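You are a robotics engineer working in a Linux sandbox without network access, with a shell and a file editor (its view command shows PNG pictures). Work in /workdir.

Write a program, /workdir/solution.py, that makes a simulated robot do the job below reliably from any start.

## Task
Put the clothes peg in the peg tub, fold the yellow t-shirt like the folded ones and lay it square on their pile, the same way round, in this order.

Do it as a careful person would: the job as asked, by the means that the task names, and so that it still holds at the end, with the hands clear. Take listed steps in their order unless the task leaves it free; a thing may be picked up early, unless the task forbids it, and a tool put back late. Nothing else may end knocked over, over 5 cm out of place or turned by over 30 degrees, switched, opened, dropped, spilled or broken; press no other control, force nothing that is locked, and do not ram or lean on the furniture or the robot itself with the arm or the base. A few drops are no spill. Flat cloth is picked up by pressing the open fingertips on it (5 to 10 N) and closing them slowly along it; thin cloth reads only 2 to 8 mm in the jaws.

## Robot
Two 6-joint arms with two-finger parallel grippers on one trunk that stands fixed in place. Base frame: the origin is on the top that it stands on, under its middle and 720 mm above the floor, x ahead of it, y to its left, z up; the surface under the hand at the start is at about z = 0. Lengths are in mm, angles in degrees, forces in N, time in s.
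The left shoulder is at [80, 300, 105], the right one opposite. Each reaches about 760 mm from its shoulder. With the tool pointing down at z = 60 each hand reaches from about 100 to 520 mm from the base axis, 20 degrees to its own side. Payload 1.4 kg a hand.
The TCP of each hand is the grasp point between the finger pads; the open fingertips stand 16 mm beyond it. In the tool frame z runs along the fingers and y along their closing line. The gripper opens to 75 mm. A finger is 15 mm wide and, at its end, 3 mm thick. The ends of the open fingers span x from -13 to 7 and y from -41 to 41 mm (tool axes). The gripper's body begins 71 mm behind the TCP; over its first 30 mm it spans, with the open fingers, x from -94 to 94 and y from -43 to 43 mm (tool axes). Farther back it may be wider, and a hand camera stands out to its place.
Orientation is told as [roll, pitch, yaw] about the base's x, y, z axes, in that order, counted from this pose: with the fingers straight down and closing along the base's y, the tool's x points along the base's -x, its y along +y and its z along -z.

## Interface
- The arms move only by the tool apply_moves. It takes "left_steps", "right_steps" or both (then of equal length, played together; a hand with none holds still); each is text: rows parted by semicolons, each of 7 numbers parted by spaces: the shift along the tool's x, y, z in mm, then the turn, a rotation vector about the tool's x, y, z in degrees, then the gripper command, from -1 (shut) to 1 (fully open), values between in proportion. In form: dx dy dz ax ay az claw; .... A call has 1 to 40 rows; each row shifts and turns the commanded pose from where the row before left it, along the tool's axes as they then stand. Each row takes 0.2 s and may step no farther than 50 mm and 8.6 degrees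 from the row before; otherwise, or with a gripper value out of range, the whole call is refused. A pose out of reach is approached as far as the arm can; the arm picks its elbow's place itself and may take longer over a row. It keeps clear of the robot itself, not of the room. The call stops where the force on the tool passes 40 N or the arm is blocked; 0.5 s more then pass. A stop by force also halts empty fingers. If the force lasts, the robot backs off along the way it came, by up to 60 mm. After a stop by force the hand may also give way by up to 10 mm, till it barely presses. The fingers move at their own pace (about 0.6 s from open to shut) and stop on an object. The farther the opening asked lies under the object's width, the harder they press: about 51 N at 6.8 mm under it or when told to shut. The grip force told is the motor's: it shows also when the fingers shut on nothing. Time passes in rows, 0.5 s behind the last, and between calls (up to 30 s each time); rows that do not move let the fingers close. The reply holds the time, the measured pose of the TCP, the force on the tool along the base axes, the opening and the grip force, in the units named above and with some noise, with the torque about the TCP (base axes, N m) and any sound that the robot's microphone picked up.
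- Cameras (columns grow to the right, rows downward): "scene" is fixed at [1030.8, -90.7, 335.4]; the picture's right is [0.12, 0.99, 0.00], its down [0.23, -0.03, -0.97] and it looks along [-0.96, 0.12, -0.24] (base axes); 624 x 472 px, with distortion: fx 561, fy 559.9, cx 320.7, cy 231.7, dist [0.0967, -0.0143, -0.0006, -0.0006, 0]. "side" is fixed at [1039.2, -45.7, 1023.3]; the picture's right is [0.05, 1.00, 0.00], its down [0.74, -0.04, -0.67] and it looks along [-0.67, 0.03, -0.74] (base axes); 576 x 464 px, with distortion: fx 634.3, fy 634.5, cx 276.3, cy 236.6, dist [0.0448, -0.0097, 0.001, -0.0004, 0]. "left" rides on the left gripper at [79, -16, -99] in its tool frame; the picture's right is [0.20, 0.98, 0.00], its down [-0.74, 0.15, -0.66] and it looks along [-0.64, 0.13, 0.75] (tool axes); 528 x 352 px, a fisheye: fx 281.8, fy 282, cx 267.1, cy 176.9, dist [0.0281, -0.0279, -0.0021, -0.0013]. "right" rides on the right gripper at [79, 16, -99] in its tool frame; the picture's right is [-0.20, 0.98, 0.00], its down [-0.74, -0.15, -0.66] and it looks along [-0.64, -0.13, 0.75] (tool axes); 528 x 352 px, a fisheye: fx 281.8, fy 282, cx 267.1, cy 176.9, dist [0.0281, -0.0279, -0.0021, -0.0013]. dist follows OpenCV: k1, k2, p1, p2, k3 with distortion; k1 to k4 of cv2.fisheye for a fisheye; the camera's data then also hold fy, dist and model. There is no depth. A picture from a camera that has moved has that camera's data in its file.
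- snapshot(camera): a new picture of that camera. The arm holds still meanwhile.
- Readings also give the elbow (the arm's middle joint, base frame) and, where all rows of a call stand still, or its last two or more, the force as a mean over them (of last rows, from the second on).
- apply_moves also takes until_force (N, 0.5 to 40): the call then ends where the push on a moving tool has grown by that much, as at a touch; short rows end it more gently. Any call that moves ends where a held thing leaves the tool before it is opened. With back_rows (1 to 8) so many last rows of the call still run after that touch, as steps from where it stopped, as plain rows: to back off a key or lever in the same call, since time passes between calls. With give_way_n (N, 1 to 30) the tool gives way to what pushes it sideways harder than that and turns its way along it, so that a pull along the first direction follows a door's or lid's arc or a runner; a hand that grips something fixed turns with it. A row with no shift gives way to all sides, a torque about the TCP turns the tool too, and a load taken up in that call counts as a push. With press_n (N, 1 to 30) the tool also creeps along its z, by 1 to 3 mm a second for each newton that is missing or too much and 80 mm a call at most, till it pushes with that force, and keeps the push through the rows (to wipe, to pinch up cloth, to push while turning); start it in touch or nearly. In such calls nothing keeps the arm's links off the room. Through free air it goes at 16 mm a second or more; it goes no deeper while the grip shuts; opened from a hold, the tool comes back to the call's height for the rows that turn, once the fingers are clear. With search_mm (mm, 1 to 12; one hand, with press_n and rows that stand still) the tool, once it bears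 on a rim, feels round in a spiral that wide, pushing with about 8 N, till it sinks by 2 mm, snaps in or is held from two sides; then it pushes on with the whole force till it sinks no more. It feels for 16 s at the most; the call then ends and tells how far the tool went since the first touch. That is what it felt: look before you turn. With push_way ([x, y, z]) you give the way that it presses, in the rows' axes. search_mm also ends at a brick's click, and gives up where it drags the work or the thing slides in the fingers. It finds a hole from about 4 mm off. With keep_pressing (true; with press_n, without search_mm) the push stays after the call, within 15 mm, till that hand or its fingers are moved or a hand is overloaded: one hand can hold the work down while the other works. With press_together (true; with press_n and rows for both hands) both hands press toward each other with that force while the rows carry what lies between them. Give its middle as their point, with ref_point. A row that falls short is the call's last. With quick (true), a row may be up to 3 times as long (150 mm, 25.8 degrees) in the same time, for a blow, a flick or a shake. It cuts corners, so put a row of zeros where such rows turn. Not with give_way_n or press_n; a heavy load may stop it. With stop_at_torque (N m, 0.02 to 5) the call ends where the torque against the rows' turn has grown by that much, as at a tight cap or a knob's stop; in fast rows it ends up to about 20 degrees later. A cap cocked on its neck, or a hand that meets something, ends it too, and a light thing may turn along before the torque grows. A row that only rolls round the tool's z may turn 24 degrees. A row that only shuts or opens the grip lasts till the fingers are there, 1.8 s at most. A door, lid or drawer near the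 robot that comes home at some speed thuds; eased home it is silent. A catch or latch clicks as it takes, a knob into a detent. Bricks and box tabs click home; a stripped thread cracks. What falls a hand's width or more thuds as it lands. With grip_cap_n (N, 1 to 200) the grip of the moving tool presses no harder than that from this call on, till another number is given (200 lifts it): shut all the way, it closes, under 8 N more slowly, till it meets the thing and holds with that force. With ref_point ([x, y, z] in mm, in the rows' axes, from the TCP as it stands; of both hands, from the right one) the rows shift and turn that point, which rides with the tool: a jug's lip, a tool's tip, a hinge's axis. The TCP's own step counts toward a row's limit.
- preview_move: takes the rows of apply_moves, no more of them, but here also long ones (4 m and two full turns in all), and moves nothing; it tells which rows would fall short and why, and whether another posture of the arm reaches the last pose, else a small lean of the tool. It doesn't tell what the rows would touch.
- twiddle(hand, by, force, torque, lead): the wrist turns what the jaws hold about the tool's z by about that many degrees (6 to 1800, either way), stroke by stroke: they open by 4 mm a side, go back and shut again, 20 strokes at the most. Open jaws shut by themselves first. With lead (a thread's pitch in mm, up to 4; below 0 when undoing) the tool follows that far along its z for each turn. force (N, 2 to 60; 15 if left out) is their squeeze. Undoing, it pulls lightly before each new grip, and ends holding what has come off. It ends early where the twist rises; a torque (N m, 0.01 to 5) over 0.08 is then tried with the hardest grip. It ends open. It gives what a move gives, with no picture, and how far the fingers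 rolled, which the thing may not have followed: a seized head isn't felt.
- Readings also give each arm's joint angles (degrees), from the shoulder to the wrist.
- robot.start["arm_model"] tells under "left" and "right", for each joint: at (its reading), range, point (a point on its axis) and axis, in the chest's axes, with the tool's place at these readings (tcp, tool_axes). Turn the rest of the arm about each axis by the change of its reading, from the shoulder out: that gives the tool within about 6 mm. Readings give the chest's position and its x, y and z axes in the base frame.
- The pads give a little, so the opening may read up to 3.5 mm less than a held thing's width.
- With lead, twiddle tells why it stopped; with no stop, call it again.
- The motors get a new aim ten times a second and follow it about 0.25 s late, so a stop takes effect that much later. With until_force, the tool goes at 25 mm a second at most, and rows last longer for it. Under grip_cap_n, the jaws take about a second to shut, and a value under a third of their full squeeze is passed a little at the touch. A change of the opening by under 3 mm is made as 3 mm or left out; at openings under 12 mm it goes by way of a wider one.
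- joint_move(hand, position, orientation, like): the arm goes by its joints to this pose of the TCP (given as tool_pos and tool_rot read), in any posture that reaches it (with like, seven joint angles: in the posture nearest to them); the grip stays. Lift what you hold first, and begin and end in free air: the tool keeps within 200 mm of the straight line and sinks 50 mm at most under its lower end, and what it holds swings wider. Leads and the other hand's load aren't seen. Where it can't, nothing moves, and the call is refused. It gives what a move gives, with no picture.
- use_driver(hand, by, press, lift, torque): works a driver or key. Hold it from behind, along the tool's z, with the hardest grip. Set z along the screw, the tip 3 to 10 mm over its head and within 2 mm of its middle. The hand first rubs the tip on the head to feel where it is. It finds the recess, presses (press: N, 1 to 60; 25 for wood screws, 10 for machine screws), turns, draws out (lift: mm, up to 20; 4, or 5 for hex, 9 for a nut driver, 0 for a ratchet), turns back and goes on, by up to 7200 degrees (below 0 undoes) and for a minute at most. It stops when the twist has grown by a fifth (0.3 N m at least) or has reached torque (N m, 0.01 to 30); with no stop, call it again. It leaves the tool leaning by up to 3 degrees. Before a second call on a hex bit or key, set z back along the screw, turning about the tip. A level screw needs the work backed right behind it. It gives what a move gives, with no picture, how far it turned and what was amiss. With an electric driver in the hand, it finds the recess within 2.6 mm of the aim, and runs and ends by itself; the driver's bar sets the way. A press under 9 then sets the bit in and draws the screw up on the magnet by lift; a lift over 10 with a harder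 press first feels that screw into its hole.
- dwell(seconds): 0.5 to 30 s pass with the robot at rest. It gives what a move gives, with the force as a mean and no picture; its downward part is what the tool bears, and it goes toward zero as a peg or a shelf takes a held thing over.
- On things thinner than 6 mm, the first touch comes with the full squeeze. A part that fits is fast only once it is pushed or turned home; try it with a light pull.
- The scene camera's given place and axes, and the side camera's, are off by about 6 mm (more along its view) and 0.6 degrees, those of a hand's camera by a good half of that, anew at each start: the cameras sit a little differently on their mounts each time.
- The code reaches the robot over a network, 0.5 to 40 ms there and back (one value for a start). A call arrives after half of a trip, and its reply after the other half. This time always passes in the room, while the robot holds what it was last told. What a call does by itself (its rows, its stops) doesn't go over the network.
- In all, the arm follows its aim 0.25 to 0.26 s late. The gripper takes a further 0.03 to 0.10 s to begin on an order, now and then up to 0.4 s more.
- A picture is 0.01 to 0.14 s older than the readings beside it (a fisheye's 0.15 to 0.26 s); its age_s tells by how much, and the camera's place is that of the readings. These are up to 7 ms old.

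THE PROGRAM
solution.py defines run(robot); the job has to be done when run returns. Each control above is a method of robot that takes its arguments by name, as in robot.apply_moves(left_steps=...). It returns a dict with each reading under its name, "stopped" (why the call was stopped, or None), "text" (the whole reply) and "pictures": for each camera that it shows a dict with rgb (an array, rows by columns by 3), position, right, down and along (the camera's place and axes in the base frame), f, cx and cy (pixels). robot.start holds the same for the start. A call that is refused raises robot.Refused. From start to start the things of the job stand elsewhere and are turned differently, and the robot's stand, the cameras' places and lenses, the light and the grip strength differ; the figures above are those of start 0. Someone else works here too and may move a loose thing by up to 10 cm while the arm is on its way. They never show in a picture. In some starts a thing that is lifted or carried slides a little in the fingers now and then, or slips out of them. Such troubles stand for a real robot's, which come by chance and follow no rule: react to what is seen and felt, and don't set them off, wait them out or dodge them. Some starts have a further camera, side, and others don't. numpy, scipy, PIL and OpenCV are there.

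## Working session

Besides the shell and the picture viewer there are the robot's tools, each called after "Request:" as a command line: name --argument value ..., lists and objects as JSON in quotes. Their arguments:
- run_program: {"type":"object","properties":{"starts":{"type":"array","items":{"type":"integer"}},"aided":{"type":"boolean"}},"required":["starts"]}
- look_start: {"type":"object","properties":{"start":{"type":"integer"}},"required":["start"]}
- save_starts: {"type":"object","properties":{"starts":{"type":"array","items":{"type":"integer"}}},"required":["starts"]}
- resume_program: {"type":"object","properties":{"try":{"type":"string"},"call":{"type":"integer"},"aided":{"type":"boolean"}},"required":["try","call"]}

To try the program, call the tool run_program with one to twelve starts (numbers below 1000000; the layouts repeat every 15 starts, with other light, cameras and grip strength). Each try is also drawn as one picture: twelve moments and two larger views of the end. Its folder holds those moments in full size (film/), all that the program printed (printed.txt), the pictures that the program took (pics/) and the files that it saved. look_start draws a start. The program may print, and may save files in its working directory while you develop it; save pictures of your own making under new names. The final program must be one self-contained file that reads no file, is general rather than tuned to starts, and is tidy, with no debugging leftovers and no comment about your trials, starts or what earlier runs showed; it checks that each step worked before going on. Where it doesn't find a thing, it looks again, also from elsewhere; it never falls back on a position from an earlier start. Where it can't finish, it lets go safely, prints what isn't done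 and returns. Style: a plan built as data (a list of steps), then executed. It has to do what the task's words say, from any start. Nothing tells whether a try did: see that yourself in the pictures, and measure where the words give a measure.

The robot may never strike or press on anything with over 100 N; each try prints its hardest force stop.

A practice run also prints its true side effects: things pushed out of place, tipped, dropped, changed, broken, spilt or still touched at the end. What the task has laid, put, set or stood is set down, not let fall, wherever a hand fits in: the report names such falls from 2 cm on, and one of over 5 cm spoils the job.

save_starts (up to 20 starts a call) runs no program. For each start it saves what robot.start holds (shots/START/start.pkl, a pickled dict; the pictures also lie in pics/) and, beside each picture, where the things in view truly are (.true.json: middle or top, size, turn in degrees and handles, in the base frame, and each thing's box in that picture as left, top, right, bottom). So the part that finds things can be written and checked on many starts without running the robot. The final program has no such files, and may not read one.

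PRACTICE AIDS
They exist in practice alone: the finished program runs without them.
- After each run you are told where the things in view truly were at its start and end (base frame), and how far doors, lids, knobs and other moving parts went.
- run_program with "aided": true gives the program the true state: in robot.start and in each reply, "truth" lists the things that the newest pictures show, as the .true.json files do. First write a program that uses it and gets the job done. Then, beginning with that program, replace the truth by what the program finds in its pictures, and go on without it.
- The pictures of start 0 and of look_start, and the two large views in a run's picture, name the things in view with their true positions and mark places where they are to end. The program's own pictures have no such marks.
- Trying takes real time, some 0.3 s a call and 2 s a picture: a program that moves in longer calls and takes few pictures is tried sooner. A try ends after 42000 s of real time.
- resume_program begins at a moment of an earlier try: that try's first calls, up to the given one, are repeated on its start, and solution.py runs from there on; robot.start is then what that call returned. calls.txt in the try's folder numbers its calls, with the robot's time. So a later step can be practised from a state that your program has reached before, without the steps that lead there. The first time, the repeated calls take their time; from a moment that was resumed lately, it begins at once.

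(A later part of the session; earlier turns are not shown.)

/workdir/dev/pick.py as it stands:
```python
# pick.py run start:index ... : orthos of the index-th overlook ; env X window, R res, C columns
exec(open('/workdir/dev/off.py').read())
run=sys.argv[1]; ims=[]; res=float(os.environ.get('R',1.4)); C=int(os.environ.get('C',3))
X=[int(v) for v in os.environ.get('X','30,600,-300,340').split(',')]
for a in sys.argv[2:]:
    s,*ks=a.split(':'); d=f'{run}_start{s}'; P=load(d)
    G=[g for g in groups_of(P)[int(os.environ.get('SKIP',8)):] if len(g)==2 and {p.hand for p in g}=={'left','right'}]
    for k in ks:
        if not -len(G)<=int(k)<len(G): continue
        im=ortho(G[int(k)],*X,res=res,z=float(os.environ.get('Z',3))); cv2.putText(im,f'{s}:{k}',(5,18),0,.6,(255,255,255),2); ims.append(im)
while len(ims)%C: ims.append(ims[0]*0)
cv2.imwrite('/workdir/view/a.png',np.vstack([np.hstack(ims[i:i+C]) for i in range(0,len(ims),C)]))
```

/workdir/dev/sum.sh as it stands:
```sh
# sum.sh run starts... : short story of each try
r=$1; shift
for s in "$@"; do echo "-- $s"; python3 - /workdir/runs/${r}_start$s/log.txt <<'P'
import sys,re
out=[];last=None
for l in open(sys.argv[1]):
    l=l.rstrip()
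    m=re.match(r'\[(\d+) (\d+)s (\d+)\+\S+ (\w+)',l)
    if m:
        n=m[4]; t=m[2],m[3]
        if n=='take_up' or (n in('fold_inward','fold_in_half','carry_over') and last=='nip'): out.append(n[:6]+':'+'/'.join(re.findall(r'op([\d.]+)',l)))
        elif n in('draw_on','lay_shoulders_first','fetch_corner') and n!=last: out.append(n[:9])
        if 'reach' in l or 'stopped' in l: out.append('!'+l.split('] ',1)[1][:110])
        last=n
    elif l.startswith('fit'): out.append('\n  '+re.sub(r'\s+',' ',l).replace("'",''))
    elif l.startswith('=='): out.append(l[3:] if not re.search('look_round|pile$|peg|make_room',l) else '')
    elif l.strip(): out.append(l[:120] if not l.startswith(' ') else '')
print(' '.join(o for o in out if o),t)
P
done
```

Request:
run_program --starts '[135,136,137,138,139,140,141,142,144,145,147,149]' --aided true

```text
start 135: the program ran to its end; ended at 253 s after 205 calls; force stops 0; side effects: none; picture: runs/048_start135/film.png
truly, at the start (base frame, mm): clothes peg middle [438.0, -93.0, 9.0], turned 17.0 degrees; tub top [285.0, -222.0, 4.0], turned 76.0 degrees; yellow t-shirt middle [300.0, 235.0, 26.0], its own corners (two of the hem, then the upper outer ends) [[351.0, 266.0, 6.0], [332.0, 216.0, 2.0], [285.0, 267.0, 1.0], [324.0, 91.0, 7.0]], the middle of its top edge [266.0, 191.0, 2.0], 21% lying open; peg tub middle [285.0, -222.0, 25.0], turned 76.0 degrees; price sign middle [363.0, -535.0, 48.0], turned 90.0 degrees; coin plate middle [415.0, -535.0, 38.0], turned 90.0 degrees; parts block middle [383.0, -535.0, 24.0], turned 90.0 degrees; centre rod middle [310.0, -535.0, 70.0], turned 90.0 degrees; chute plate middle [475.0, -535.0, 35.0], turned 90.0 degrees; dosing wheel middle [213.0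, -535.0, 21.0], turned 90.0 degrees; folded yellow t-shirt middle [216.0, 572.0, 31.0], turned 102.0 degrees; folded yellow t-shirt middle [222.0, 584.0, 52.0], turned 101.0 degrees; folded yellow t-shirt middle [220.0, 579.0, 10.0], turned 99.0 degrees; coin box middle [392.0, -661.0, 51.0], turned 105.0 degrees; domed lid middle [248.0, -665.0, 24.0], turned 90.0 degrees
truly, at the end (base frame, mm): clothes peg middle [485.0, -303.0, 13.0], turned 2.0 degrees; tub top [484.0, -301.0, 4.0], turned 90.0 degrees; yellow t-shirt middle [260.0, 518.0, 52.0], its own corners (two of the hem, then the upper outer ends) [[238.0, 368.0, 13.0], [190.0, 453.0, 47.0], [231.0, 622.0, 63.0], [312.0, 471.0, 15.0]], the middle of its top edge [146.0, 539.0, 64.0], 33% lying open; peg tub middle [484.0, -301.0, 25.0], turned 90.0 degrees; centre rod middle [310.0, -535.0, 70.0], turned 90.0 degrees; price sign middle [363.0, -535.0, 48.0], turned 90.0 degrees
truly, parts that move: window handle turns from 0 (shut) to 90 (open) degrees: 0 at the start, 0 to 0 on the way, 0 at the end
Trying again: a move was cut short (stopped in row 3 (right hand): the held thing left the tool; the commanded pose is now the measured one).

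start 136: the program ran to its end; ended at 190 s after 150 calls; force stops 0; side effects: none; picture: runs/048_start136/film.png
truly, at the start (base frame, mm): clothes peg middle [396.0, -100.0, 9.0], turned 107.0 degrees; tub top [283.0, -115.0, 4.0], turned -83.0 degrees; yellow t-shirt middle [275.0, 207.0, 26.0], its own corners (two of the hem, then the upper outer ends) [[329.0, 232.0, 6.0], [304.0, 184.0, 2.0], [264.0, 240.0, 1.0], [281.0, 61.0, 7.0]], the middle of its top edge [236.0, 167.0, 2.0], 20% lying open; peg tub middle [283.0, -115.0, 25.0], turned -83.0 degrees; folded yellow t-shirt middle [253.0, 509.0, 31.0], turned 116.0 degrees; folded yellow t-shirt middle [256.0, 515.0, 52.0], turned 115.0 degrees; folded yellow t-shirt middle [255.0, 517.0, 10.0], turned 113.0 degrees; chute plate middle [425.0, -585.0, 35.0], turned 90.0 degrees; coin plate middle [365.0, -585.0, 38.0], turned 90.0 degrees; price sign middle [313.0, -585.0, 48.0], turned 90.0 degrees; parts block middle [333.0, -585.0, 24.0], turned 90.0 degrees; centre rod middle [260.0, -585.0, 70.0], turned 90.0 degrees; dosing wheel middle [163.0, -585.0, 21.0], turned 90.0 degrees; coin box middle [342.0, -711.0, 51.0], turned 105.0 degrees
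truly, at the end (base frame, mm): clothes peg middle [425.0, -350.0, 13.0], turned 0.0 degrees; yellow t-shirt middle [270.0, 27.0, 7.0], its own corners (two of the hem, then the upper outer ends) [[111.0, -27.0, 18.0], [155.0, 80.0, 9.0], [336.0, 274.0, 9.0], [441.0, -142.0, 17.0]], the middle of its top edge [478.0, 67.0, 2.0], 71% lying open; peg tub middle [426.0, -350.0, 25.0], turned -90.0 degrees; folded yellow t-shirt middle [256.0, 515.0, 52.0], turned 115.0 degrees; folded yellow t-shirt middle [253.0, 509.0, 31.0], turned 116.0 degrees

start 137: the program ran to its end; ended at 201 s after 164 calls; force stops 0; side effects: none; picture: runs/048_start137/film.png
truly, at the start (base frame, mm): clothes peg middle [441.0, -139.0, 9.0], turned -84.0 degrees; tub top [193.0, -6.0, 4.0], turned 173.0 degrees; yellow t-shirt middle [290.0, 246.0, 26.0], its own corners (two of the hem, then the upper outer ends) [[342.0, 276.0, 6.0], [322.0, 226.0, 2.0], [276.0, 278.0, 1.0], [310.0, 102.0, 7.0]], the middle of its top edge [255.0, 203.0, 2.0], 20% lying open; price sign middle [363.0, -535.0, 48.0], turned 90.0 degrees; coin plate middle [415.0, -535.0, 38.0], turned 90.0 degrees; parts block middle [383.0, -535.0, 24.0], turned 90.0 degrees; chute plate middle [475.0, -535.0, 35.0], turned 90.0 degrees; centre rod middle [310.0, -535.0, 70.0], turned 90.0 degrees; folded yellow t-shirt middle [237.0, 533.0, 52.0], turned 70.0 degrees; folded yellow t-shirt middle [232.0, 532.0, 31.0], turned 71.0 degrees; folded yellow t-shirt middle [239.0, 534.0, 10.0], turned 68.0 degrees; dosing wheel middle [213.0, -535.0, 21.0], turned 90.0 degrees; peg tub middle [193.0, -6.0, 25.0], turned 173.0 degrees; coin box middle [392.0, -661.0, 51.0], turned 105.0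 degrees; domed lid middle [248.0, -665.0, 24.0], turned 90.0 degrees
truly, at the end (base frame, mm): clothes peg middle [485.0, -306.0, 13.0], turned -124.0 degrees; tub top [480.0, -292.0, 4.0], turned 180.0 degrees; yellow t-shirt middle [266.0, 434.0, 44.0], its own corners (two of the hem, then the upper outer ends) [[227.0, 310.0, 13.0], [190.0, 447.0, 15.0], [226.0, 528.0, 71.0], [289.0, 345.0, 5.0]], the middle of its top edge [157.0, 536.0, 64.0], 34% lying open; peg tub middle [480.0, -292.0, 25.0], turned 180.0 degrees; centre rod middle [310.0, -535.0, 70.0], turned 90.0 degrees; price sign middle [363.0, -535.0, 48.0], turned 90.0 degrees

start 138: the program ran to its end; ended at 217 s after 184 calls; force stops 0; side effects: none; picture: runs/048_start138/film.png
truly, at the start (base frame, mm): clothes peg middle [292.0, -249.0, 9.0], turned -141.0 degrees; tub top [304.0, -72.0, 4.0], turned 103.0 degrees; yellow t-shirt middle [313.0, 272.0, 26.0], its own corners (two of the hem, then the upper outer ends) [[365.0, 302.0, 6.0], [345.0, 252.0, 2.0], [300.0, 304.0, 1.0], [333.0, 128.0, 7.0]], the middle of its top edge [278.0, 229.0, 2.0], 20% lying open; price sign middle [363.0, -535.0, 48.0], turned 90.0 degrees; coin plate middle [415.0, -535.0, 38.0], turned 90.0 degrees; parts block middle [383.0, -535.0, 24.0], turned 90.0 degrees; chute plate middle [475.0, -535.0, 35.0], turned 90.0 degrees; centre rod middle [310.0, -535.0, 70.0], turned 90.0 degrees; peg tub middle [304.0, -72.0, 25.0], turned 103.0 degrees; folded yellow t-shirt middle [198.0, 532.0, 52.0], turned 85.0 degrees; folded yellow t-shirt middle [194.0, 530.0, 31.0], turned 86.0 degrees; dosing wheel middle [213.0, -535.0, 21.0], turned 90.0 degrees; folded yellow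 t-shirt middle [200.0, 538.0, 10.0], turned 83.0 degrees; coin box middle [392.0, -661.0, 51.0], turned 105.0 degrees; domed lid middle [248.0, -665.0, 24.0], turned 90.0 degrees
truly, at the end (base frame, mm): clothes peg middle [492.0, -301.0, 13.0], turned 176.0 degrees; tub top [494.0, -303.0, 4.0], turned 87.0 degrees; yellow t-shirt middle [223.0, 514.0, 70.0], its own corners (two of the hem, then the upper outer ends) [[140.0, 490.0, 68.0], [145.0, 536.0, 76.0], [245.0, 580.0, 85.0], [222.0, 437.0, 66.0]], the middle of its top edge [116.0, 514.0, 70.0], 30% lying open; peg tub middle [494.0, -303.0, 25.0], turned 87.0 degrees; centre rod middle [310.0, -535.0, 70.0], turned 90.0 degrees; price sign middle [363.0, -535.0, 48.0], turned 90.0 degrees
truly, parts that move: window handle turns from 0 (shut) to 90 (open) degrees: 0 at the start, 0 to 0 on the way, 0 at the end

start 139: the program ran to its end; ended at 200 s after 165 calls; force stops 0; side effects: none; picture: runs/048_start139/film.png
truly, at the start (base frame, mm): clothes peg middle [330.0, -42.0, 9.0], turned 71.0 degrees; tub top [459.0, -180.0, 4.0], turned 176.0 degrees; yellow t-shirt middle [303.0, 218.0, 26.0], its own corners (two of the hem, then the upper outer ends) [[353.0, 251.0, 6.0], [335.0, 200.0, 2.0], [287.0, 249.0, 1.0], [331.0, 75.0, 7.0]], the middle of its top edge [270.0, 173.0, 2.0], 20% lying open; peg tub middle [459.0, -180.0, 25.0], turned 176.0 degrees; price sign middle [363.0, -535.0, 48.0], turned 90.0 degrees; coin plate middle [415.0, -535.0, 38.0], turned 90.0 degrees; parts block middle [383.0, -535.0, 24.0], turned 90.0 degrees; chute plate middle [475.0, -535.0, 35.0], turned 90.0 degrees; centre rod middle [310.0, -535.0, 70.0], turned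 90.0 degrees; dosing wheel middle [213.0, -535.0, 21.0], turned 90.0 degrees; folded yellow t-shirt middle [244.0, 624.0, 52.0], turned 60.0 degrees; folded yellow t-shirt middle [238.0, 619.0, 31.0], turned 61.0 degrees; coin box middle [392.0, -661.0, 51.0], turned 105.0 degrees; folded yellow t-shirt middle [246.0, 622.0, 10.0], turned 58.0 degrees; domed lid middle [248.0, -665.0, 24.0], turned 90.0 degrees
truly, at the end (base frame, mm): clothes peg middle [490.0, -295.0, 13.0], turned 3.0 degrees; tub top [483.0, -296.0, 4.0], turned -179.0 degrees; yellow t-shirt middle [283.0, 540.0, 45.0], its own corners (two of the hem, then the upper outer ends) [[237.0, 403.0, 11.0], [199.0, 490.0, 39.0], [285.0, 724.0, 23.0], [308.0, 461.0, 5.0]], the middle of its top edge [184.0, 610.0, 64.0], 39% lying open; peg tub middle [483.0, -296.0, 25.0], turned -179.0 degrees; centre rod middle [310.0, -535.0, 70.0], turned 90.0 degrees; price sign middle [363.0, -535.0, 48.0], turned 90.0 degrees
truly, parts that move: window handle turns from 0 (shut) to 90 (open) degrees: 0 at the start, 0 to 0 on the way, 0 at the end

start 140: the program ran to its end; ended at 194 s after 165 calls; force stops 0; side effects: none; picture: runs/048_start140/film.png
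truly, at the start (base frame, mm): clothes peg middle [381.0, -64.0, 9.0], turned -85.0 degrees; tub top [251.0, -104.0, 4.0], turned -49.0 degrees; yellow t-shirt middle [300.0, 264.0, 26.0], its own corners (two of the hem, then the upper outer ends) [[357.0, 282.0, 6.0], [326.0, 238.0, 2.0], [294.0, 299.0, 1.0], [287.0, 119.0, 7.0]], the middle of its top edge [256.0, 230.0, 2.0], 20% lying open; price sign middle [363.0, -535.0, 48.0], turned 90.0 degrees; coin plate middle [415.0, -535.0, 38.0], turned 90.0 degrees; parts block middle [383.0, -535.0, 24.0], turned 90.0 degrees; centre rod middle [310.0, -535.0, 70.0], turned 90.0 degrees; chute plate middle [475.0, -535.0, 35.0], turned 90.0 degrees; peg tub middle [251.0, -104.0, 25.0], turned -49.0 degrees; dosing wheel middle [213.0, -535.0, 21.0], turned 90.0 degrees; folded yellow t-shirt middle [211.0, 564.0, 31.0], turned 121.0 degrees; folded yellow t-shirt middle [213.0, 570.0, 52.0], turned 120.0 degrees; folded yellow t-shirt middle [213.0, 572.0, 10.0], turned 118.0 degrees; coin box middle [392.0, -661.0, 51.0], turned 105.0 degrees; domed lid middle [248.0, -665.0, 24.0], turned 90.0 degrees
truly, at the end (base frame, mm): clothes peg middle [488.0, -294.0, 13.0], turned 177.0 degrees; tub top [484.0, -293.0, 4.0], turned -90.0 degrees; yellow t-shirt middle [236.0, 560.0, 72.0], its own corners (two of the hem, then the upper outer ends) [[174.0, 480.0, 80.0], [126.0, 569.0, 68.0], [232.0, 644.0, 78.0], [293.0, 530.0, 76.0]], the middle of its top edge [136.0, 526.0, 64.0], 29% lying open; peg tub middle [484.0, -293.0, 25.0], turned -90.0 degrees; centre rod middle [310.0, -535.0, 70.0], turned 90.0 degrees; price sign middle [363.0, -535.0, 48.0], turned 90.0 degrees
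truly, parts that move: window handle turns from 0 (shut) to 90 (open) degrees: 0 at the start, 0 to 0 on the way, 0 at the end

start 141: the program ran to its end; ended at 199 s after 167 calls; force stops 0; side effects: none; picture: runs/048_start141/film.png
truly, at the start (base frame, mm): clothes peg middle [397.0, -127.0, 9.0], turned 177.0 degrees; tub top [140.0, -86.0, 4.0], turned 65.0 degrees; yellow t-shirt middle [302.0, 233.0, 26.0], its own corners (two of the hem, then the upper outer ends) [[361.0, 239.0, 6.0], [322.0, 202.0, 2.0], [302.0, 268.0, 1.0], [260.0, 93.0, 7.0]], the middle of its top edge [252.0, 208.0, 2.0], 20% lying open; price sign middle [363.0, -535.0, 48.0], turned 90.0 degrees; coin plate middle [415.0, -535.0, 38.0], turned 90.0 degrees; folded yellow t-shirt middle [315.0, 529.0, 52.0], turned 81.0 degrees; folded yellow t-shirt middle [311.0, 531.0, 31.0], turned 82.0 degrees; parts block middle [383.0, -535.0, 24.0], turned 90.0 degrees; centre rod middle [310.0, -535.0, 70.0], turned 90.0 degrees; chute plate middle [475.0, -535.0, 35.0], turned 90.0 degrees; folded yellow t-shirt middle [317.0, 538.0, 10.0], turned 80.0 degrees; dosing wheel middle [213.0, -535.0, 21.0], turned 90.0 degrees; peg tub middle [140.0, -86.0, 25.0], turned 65.0 degrees; coin box middle [392.0, -661.0, 51.0], turned 105.0 degrees; domed lid middle [248.0, -665.0, 24.0], turned 90.0 degrees
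truly, at the end (base frame, mm): clothes peg middle [481.0, -306.0, 13.0], turned -91.0 degrees; tub top [488.0, -302.0, 4.0], turned 88.0 degrees; yellow t-shirt middle [332.0, 508.0, 67.0], its own corners (two of the hem, then the upper outer ends) [[214.0, 458.0, 74.0], [245.0, 561.0, 71.0], [396.0, 617.0, 76.0], [359.0, 395.0, 32.0]], the middle of its top edge [229.0, 534.0, 72.0], 31% lying open; peg tub middle [488.0, -302.0, 25.0], turned 88.0 degrees; centre rod middle [310.0, -535.0, 70.0], turned 90.0 degrees; folded yellow t-shirt middle [315.0, 541.0, 52.0], turned 84.0 degrees; folded yellow t-shirt middle [311.0, 531.0, 31.0], turned 82.0 degrees; price sign middle [363.0, -535.0, 48.0], turned 90.0 degrees
truly, parts that move: window handle turns from 0 (shut) to 90 (open) degrees: 0 at the start, 0 to 0 on the way, 0 at the end

start 142: the program ran to its end; ended at 282 s after 228 calls; force stops 0; side effects: none; picture: runs/048_start142/film.png
truly, at the start (base frame, mm): clothes peg middle [348.0, -465.0, 9.0], turned -73.0 degrees; tub top [266.0, -316.0, 4.0], turned 75.0 degrees; yellow t-shirt middle [206.0, -28.0, 26.0], its own corners (two of the hem, then the upper outer ends) [[264.0, -13.0, 6.0], [231.0, -56.0, 2.0], [201.0, 6.0, 1.0], [188.0, -173.0, 7.0]], the middle of its top edge [161.0, -61.0, 2.0], 20% lying open; folded yellow t-shirt middle [285.0, 341.0, 52.0], turned 65.0 degrees; folded yellow t-shirt middle [280.0, 337.0, 31.0], turned 66.0 degrees; folded yellow t-shirt middle [287.0, 339.0, 10.0], turned 64.0 degrees; centre rod middle [260.0, -785.0, 70.0], turned 90.0 degrees; dosing wheel middle [163.0, -785.0, 21.0], turned 90.0 degrees; parts block middle [333.0, -785.0, 24.0], turned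 90.0 degrees; domed lid middle [198.0, -915.0, 24.0], turned 90.0 degrees; peg tub middle [266.0, -316.0, 25.0], turned 75.0 degrees; coin box middle [342.0, -911.0, 51.0], turned 105.0 degrees
truly, at the end (base frame, mm): clothes peg middle [431.0, -551.0, 13.0], turned -2.0 degrees; tub top [435.0, -550.0, 4.0], turned 90.0 degrees; yellow t-shirt middle [287.0, 289.0, 59.0], its own corners (two of the hem, then the upper outer ends) [[281.0, 207.0, 45.0], [257.0, 217.0, 45.0], [301.0, 372.0, 81.0], [276.0, 177.0, 25.0]], the middle of its top edge [159.0, 358.0, 64.0], 33% lying open; folded yellow t-shirt middle [289.0, 355.0, 52.0], turned 64.0 degrees; folded yellow t-shirt middle [280.0, 337.0, 31.0], turned 66.0 degrees; folded yellow t-shirt middle [287.0, 339.0, 10.0], turned 64.0 degrees; peg tub middle [435.0, -550.0, 25.0], turned 90.0 degrees
truly, parts that move: window handle turns from 0 (shut) to 90 (open) degrees: 0 at the start, 0 to 0 on the way, 0 at the end

start 144: the program ran to its end; ended at 197 s after 165 calls; force stops 0; side effects: none; picture: runs/048_start144/film.png
truly, at the start (base frame, mm): clothes peg middle [426.0, -77.0, 9.0], turned 175.0 degrees; tub top [290.0, -122.0, 4.0], turned 69.0 degrees; yellow t-shirt middle [203.0, 168.0, 26.0], its own corners (two of the hem, then the upper outer ends) [[249.0, 207.0, 6.0], [238.0, 154.0, 2.0], [184.0, 197.0, 1.0], [248.0, 29.0, 7.0]], the middle of its top edge [176.0, 120.0, 2.0], 20% lying open; peg tub middle [290.0, -122.0, 25.0], turned 69.0 degrees; price sign middle [363.0, -535.0, 48.0], turned 90.0 degrees; coin plate middle [415.0, -535.0, 38.0], turned 90.0 degrees; parts block middle [383.0, -535.0, 24.0], turned 90.0 degrees; chute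 plate middle [475.0, -535.0, 35.0], turned 90.0 degrees; centre rod middle [310.0, -535.0, 70.0], turned 90.0 degrees; dosing wheel middle [213.0, -535.0, 21.0], turned 90.0 degrees; folded yellow t-shirt middle [295.0, 644.0, 31.0], turned 75.0 degrees; folded yellow t-shirt middle [301.0, 643.0, 52.0], turned 73.0 degrees; folded yellow t-shirt middle [302.0, 647.0, 10.0], turned 72.0 degrees; coin box middle [392.0, -661.0, 51.0], turned 105.0 degrees; domed lid middle [248.0, -665.0, 24.0], turned 90.0 degrees
truly, at the end (base frame, mm): clothes peg middle [483.0, -296.0, 13.0], turned -90.0 degrees; tub top [482.0, -294.0, 4.0], turned 90.0 degrees; yellow t-shirt middle [316.0, 567.0, 54.0], its own corners (two of the hem, then the upper outer ends) [[259.0, 435.0, 14.0], [255.0, 501.0, 9.0], [336.0, 670.0, 70.0], [318.0, 513.0, 30.0]], the middle of its top edge [222.0, 643.0, 64.0], 34% lying open; peg tub middle [482.0, -294.0, 25.0], turned 90.0 degrees; centre rod middle [310.0, -535.0, 70.0], turned 90.0 degrees; price sign middle [363.0, -535.0, 48.0], turned 90.0 degrees; coin plate middle [415.0, -535.0, 38.0], turned 90.0 degrees
truly, parts that move: window handle turns from 0 (shut) to 90 (open) degrees: 0 at the start, 0 to 0 on the way, 0 at the end

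start 145: the program ran to its end; ended at 77 s after 67 calls; force stops 0; side effects: st peg on the floor; picture: runs/048_start145/film.png
truly, at the start (base frame, mm): clothes peg middle [374.0, -14.0, 9.0], turned 114.0 degrees; yellow t-shirt middle [216.0, 217.0, 26.0], its own corners (two of the hem, then the upper outer ends) [[264.0, 251.0, 6.0], [249.0, 200.0, 2.0], [199.0, 247.0, 1.0], [250.0, 75.0, 7.0]], the middle of its top edge [185.0, 170.0, 2.0], 20% lying open; peg tub middle [228.0, -201.0, 25.0], turned 34.0 degrees; chute plate middle [375.0, -535.0, 35.0], turned 90.0 degrees; coin plate middle [315.0, -535.0, 38.0], turned 90.0 degrees; parts block middle [283.0, -535.0, 24.0], turned 90.0 degrees; price sign middle [263.0, -535.0, 48.0], turned 90.0 degrees; centre rod middle [210.0, -535.0, 70.0], turned 90.0 degrees; dosing wheel middle [113.0, -535.0, 21.0], turned 90.0 degrees; coin box middle [292.0, -661.0, 51.0], turned 105.0 degrees; folded yellow t-shirt middle [173.0, 626.0, 31.0], turned 88.0 degrees; folded yellow t-shirt middle [177.0, 630.0, 52.0], turned 87.0 degrees; folded yellow t-shirt middle [179.0, 634.0, 10.0], turned 86.0 degrees
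truly, at the end (base frame, mm): clothes peg middle [558.0, -358.0, -709.0], turned -112.0 degrees; yellow t-shirt middle [216.0, 217.0, 26.0], its own corners (two of the hem, then the upper outer ends) [[264.0, 251.0, 6.0], [249.0, 200.0, 2.0], [199.0, 247.0, 1.0], [250.0, 75.0, 7.0]], the middle of its top edge [185.0, 170.0, 2.0], 20% lying open

start 147: the program ran to its end; ended at 197 s after 164 calls; force stops 0; side effects: none; picture: runs/048_start147/film.png
truly, at the start (base frame, mm): clothes peg middle [420.0, -144.0, 9.0], turned -140.0 degrees; tub top [239.0, -137.0, 4.0], turned 77.0 degrees; yellow t-shirt middle [257.0, 174.0, 26.0], its own corners (two of the hem, then the upper outer ends) [[303.0, 212.0, 6.0], [292.0, 160.0, 2.0], [238.0, 203.0, 1.0], [302.0, 35.0, 7.0]], the middle of its top edge [230.0, 126.0, 2.0], 20% lying open; peg tub middle [239.0, -137.0, 25.0], turned 77.0 degrees; price sign middle [363.0, -535.0, 48.0], turned 90.0 degrees; coin plate middle [415.0, -535.0, 38.0], turned 90.0 degrees; parts block middle [383.0, -535.0, 24.0], turned 90.0 degrees; centre rod middle [310.0, -535.0, 70.0], turned 90.0 degrees; chute plate middle [475.0, -535.0, 35.0], turned 90.0 degrees; dosing wheel middle [213.0, -535.0, 21.0], turned 90.0 degrees; folded yellow t-shirt middle [204.0, 546.0, 31.0], turned 112.0 degrees; folded yellow t-shirt middle [208.0, 552.0, 52.0], turned 111.0 degrees; folded yellow t-shirt middle [207.0, 551.0, 10.0], turned 109.0 degrees; coin box middle [392.0, -661.0, 51.0], turned 105.0 degrees
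truly, at the end (base frame, mm): clothes peg middle [486.0, -302.0, 13.0], turned -92.0 degrees; tub top [486.0, -300.0, 4.0], turned 90.0 degrees; yellow t-shirt middle [253.0, 490.0, 52.0], its own corners (two of the hem, then the upper outer ends) [[232.0, 355.0, 27.0], [219.0, 393.0, 12.0], [200.0, 555.0, 63.0], [296.0, 472.0, 42.0]], the middle of its top edge [145.0, 487.0, 64.0], 31% lying open; peg tub middle [486.0, -300.0, 25.0], turned 90.0 degrees; centre rod middle [310.0, -535.0, 70.0], turned 90.0 degrees; price sign middle [363.0, -535.0, 48.0], turned 90.0 degrees

start 149: the program ran to its end; ended at 201 s after 161 calls; force stops 0; side effects: none; picture: runs/048_start149/film.png
truly, at the start (base frame, mm): clothes peg middle [390.0, -262.0, 9.0], turned -143.0 degrees; tub top [250.0, -352.0, 4.0], turned -83.0 degrees; yellow t-shirt middle [203.0, -73.0, 26.0], its own corners (two of the hem, then the upper outer ends) [[261.0, -60.0, 6.0], [227.0, -102.0, 2.0], [199.0, -39.0, 1.0], [180.0, -218.0, 7.0]], the middle of its top edge [157.0, -105.0, 2.0], 20% lying open; folded yellow t-shirt middle [323.0, 239.0, 52.0], turned 94.0 degrees; folded yellow t-shirt middle [316.0, 229.0, 31.0], turned 96.0 degrees; folded yellow t-shirt middle [320.0, 238.0, 10.0], turned 93.0 degrees; peg tub middle [250.0, -352.0, 25.0], turned -83.0 degrees
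truly, at the end (base frame, mm): clothes peg middle [435.0, -552.0, 13.0], turned -179.0 degrees; yellow t-shirt middle [408.0, -138.0, -19.0], its own corners (two of the hem, then the upper outer ends) [[219.0, -159.0, 19.0], [218.0, -94.0, 7.0], [523.0, 34.0, -73.0], [515.0, -312.0, -70.0]], the middle of its top edge [502.0, -140.0, -155.0], 53% lying open; folded yellow t-shirt middle [323.0, 239.0, 52.0], turned 94.0 degrees; folded yellow t-shirt middle [316.0, 229.0, 31.0], turned 96.0 degrees; folded yellow t-shirt middle [320.0, 238.0, 10.0], turned 93.0 degrees; peg tub middle [434.0, -550.0, 25.0], turned -90.0 degrees
truly, parts that move: window handle turns from 0 (shut) to 90 (open) degrees: 0 at the start, 0 to 0 on the way, 0 at the end
```

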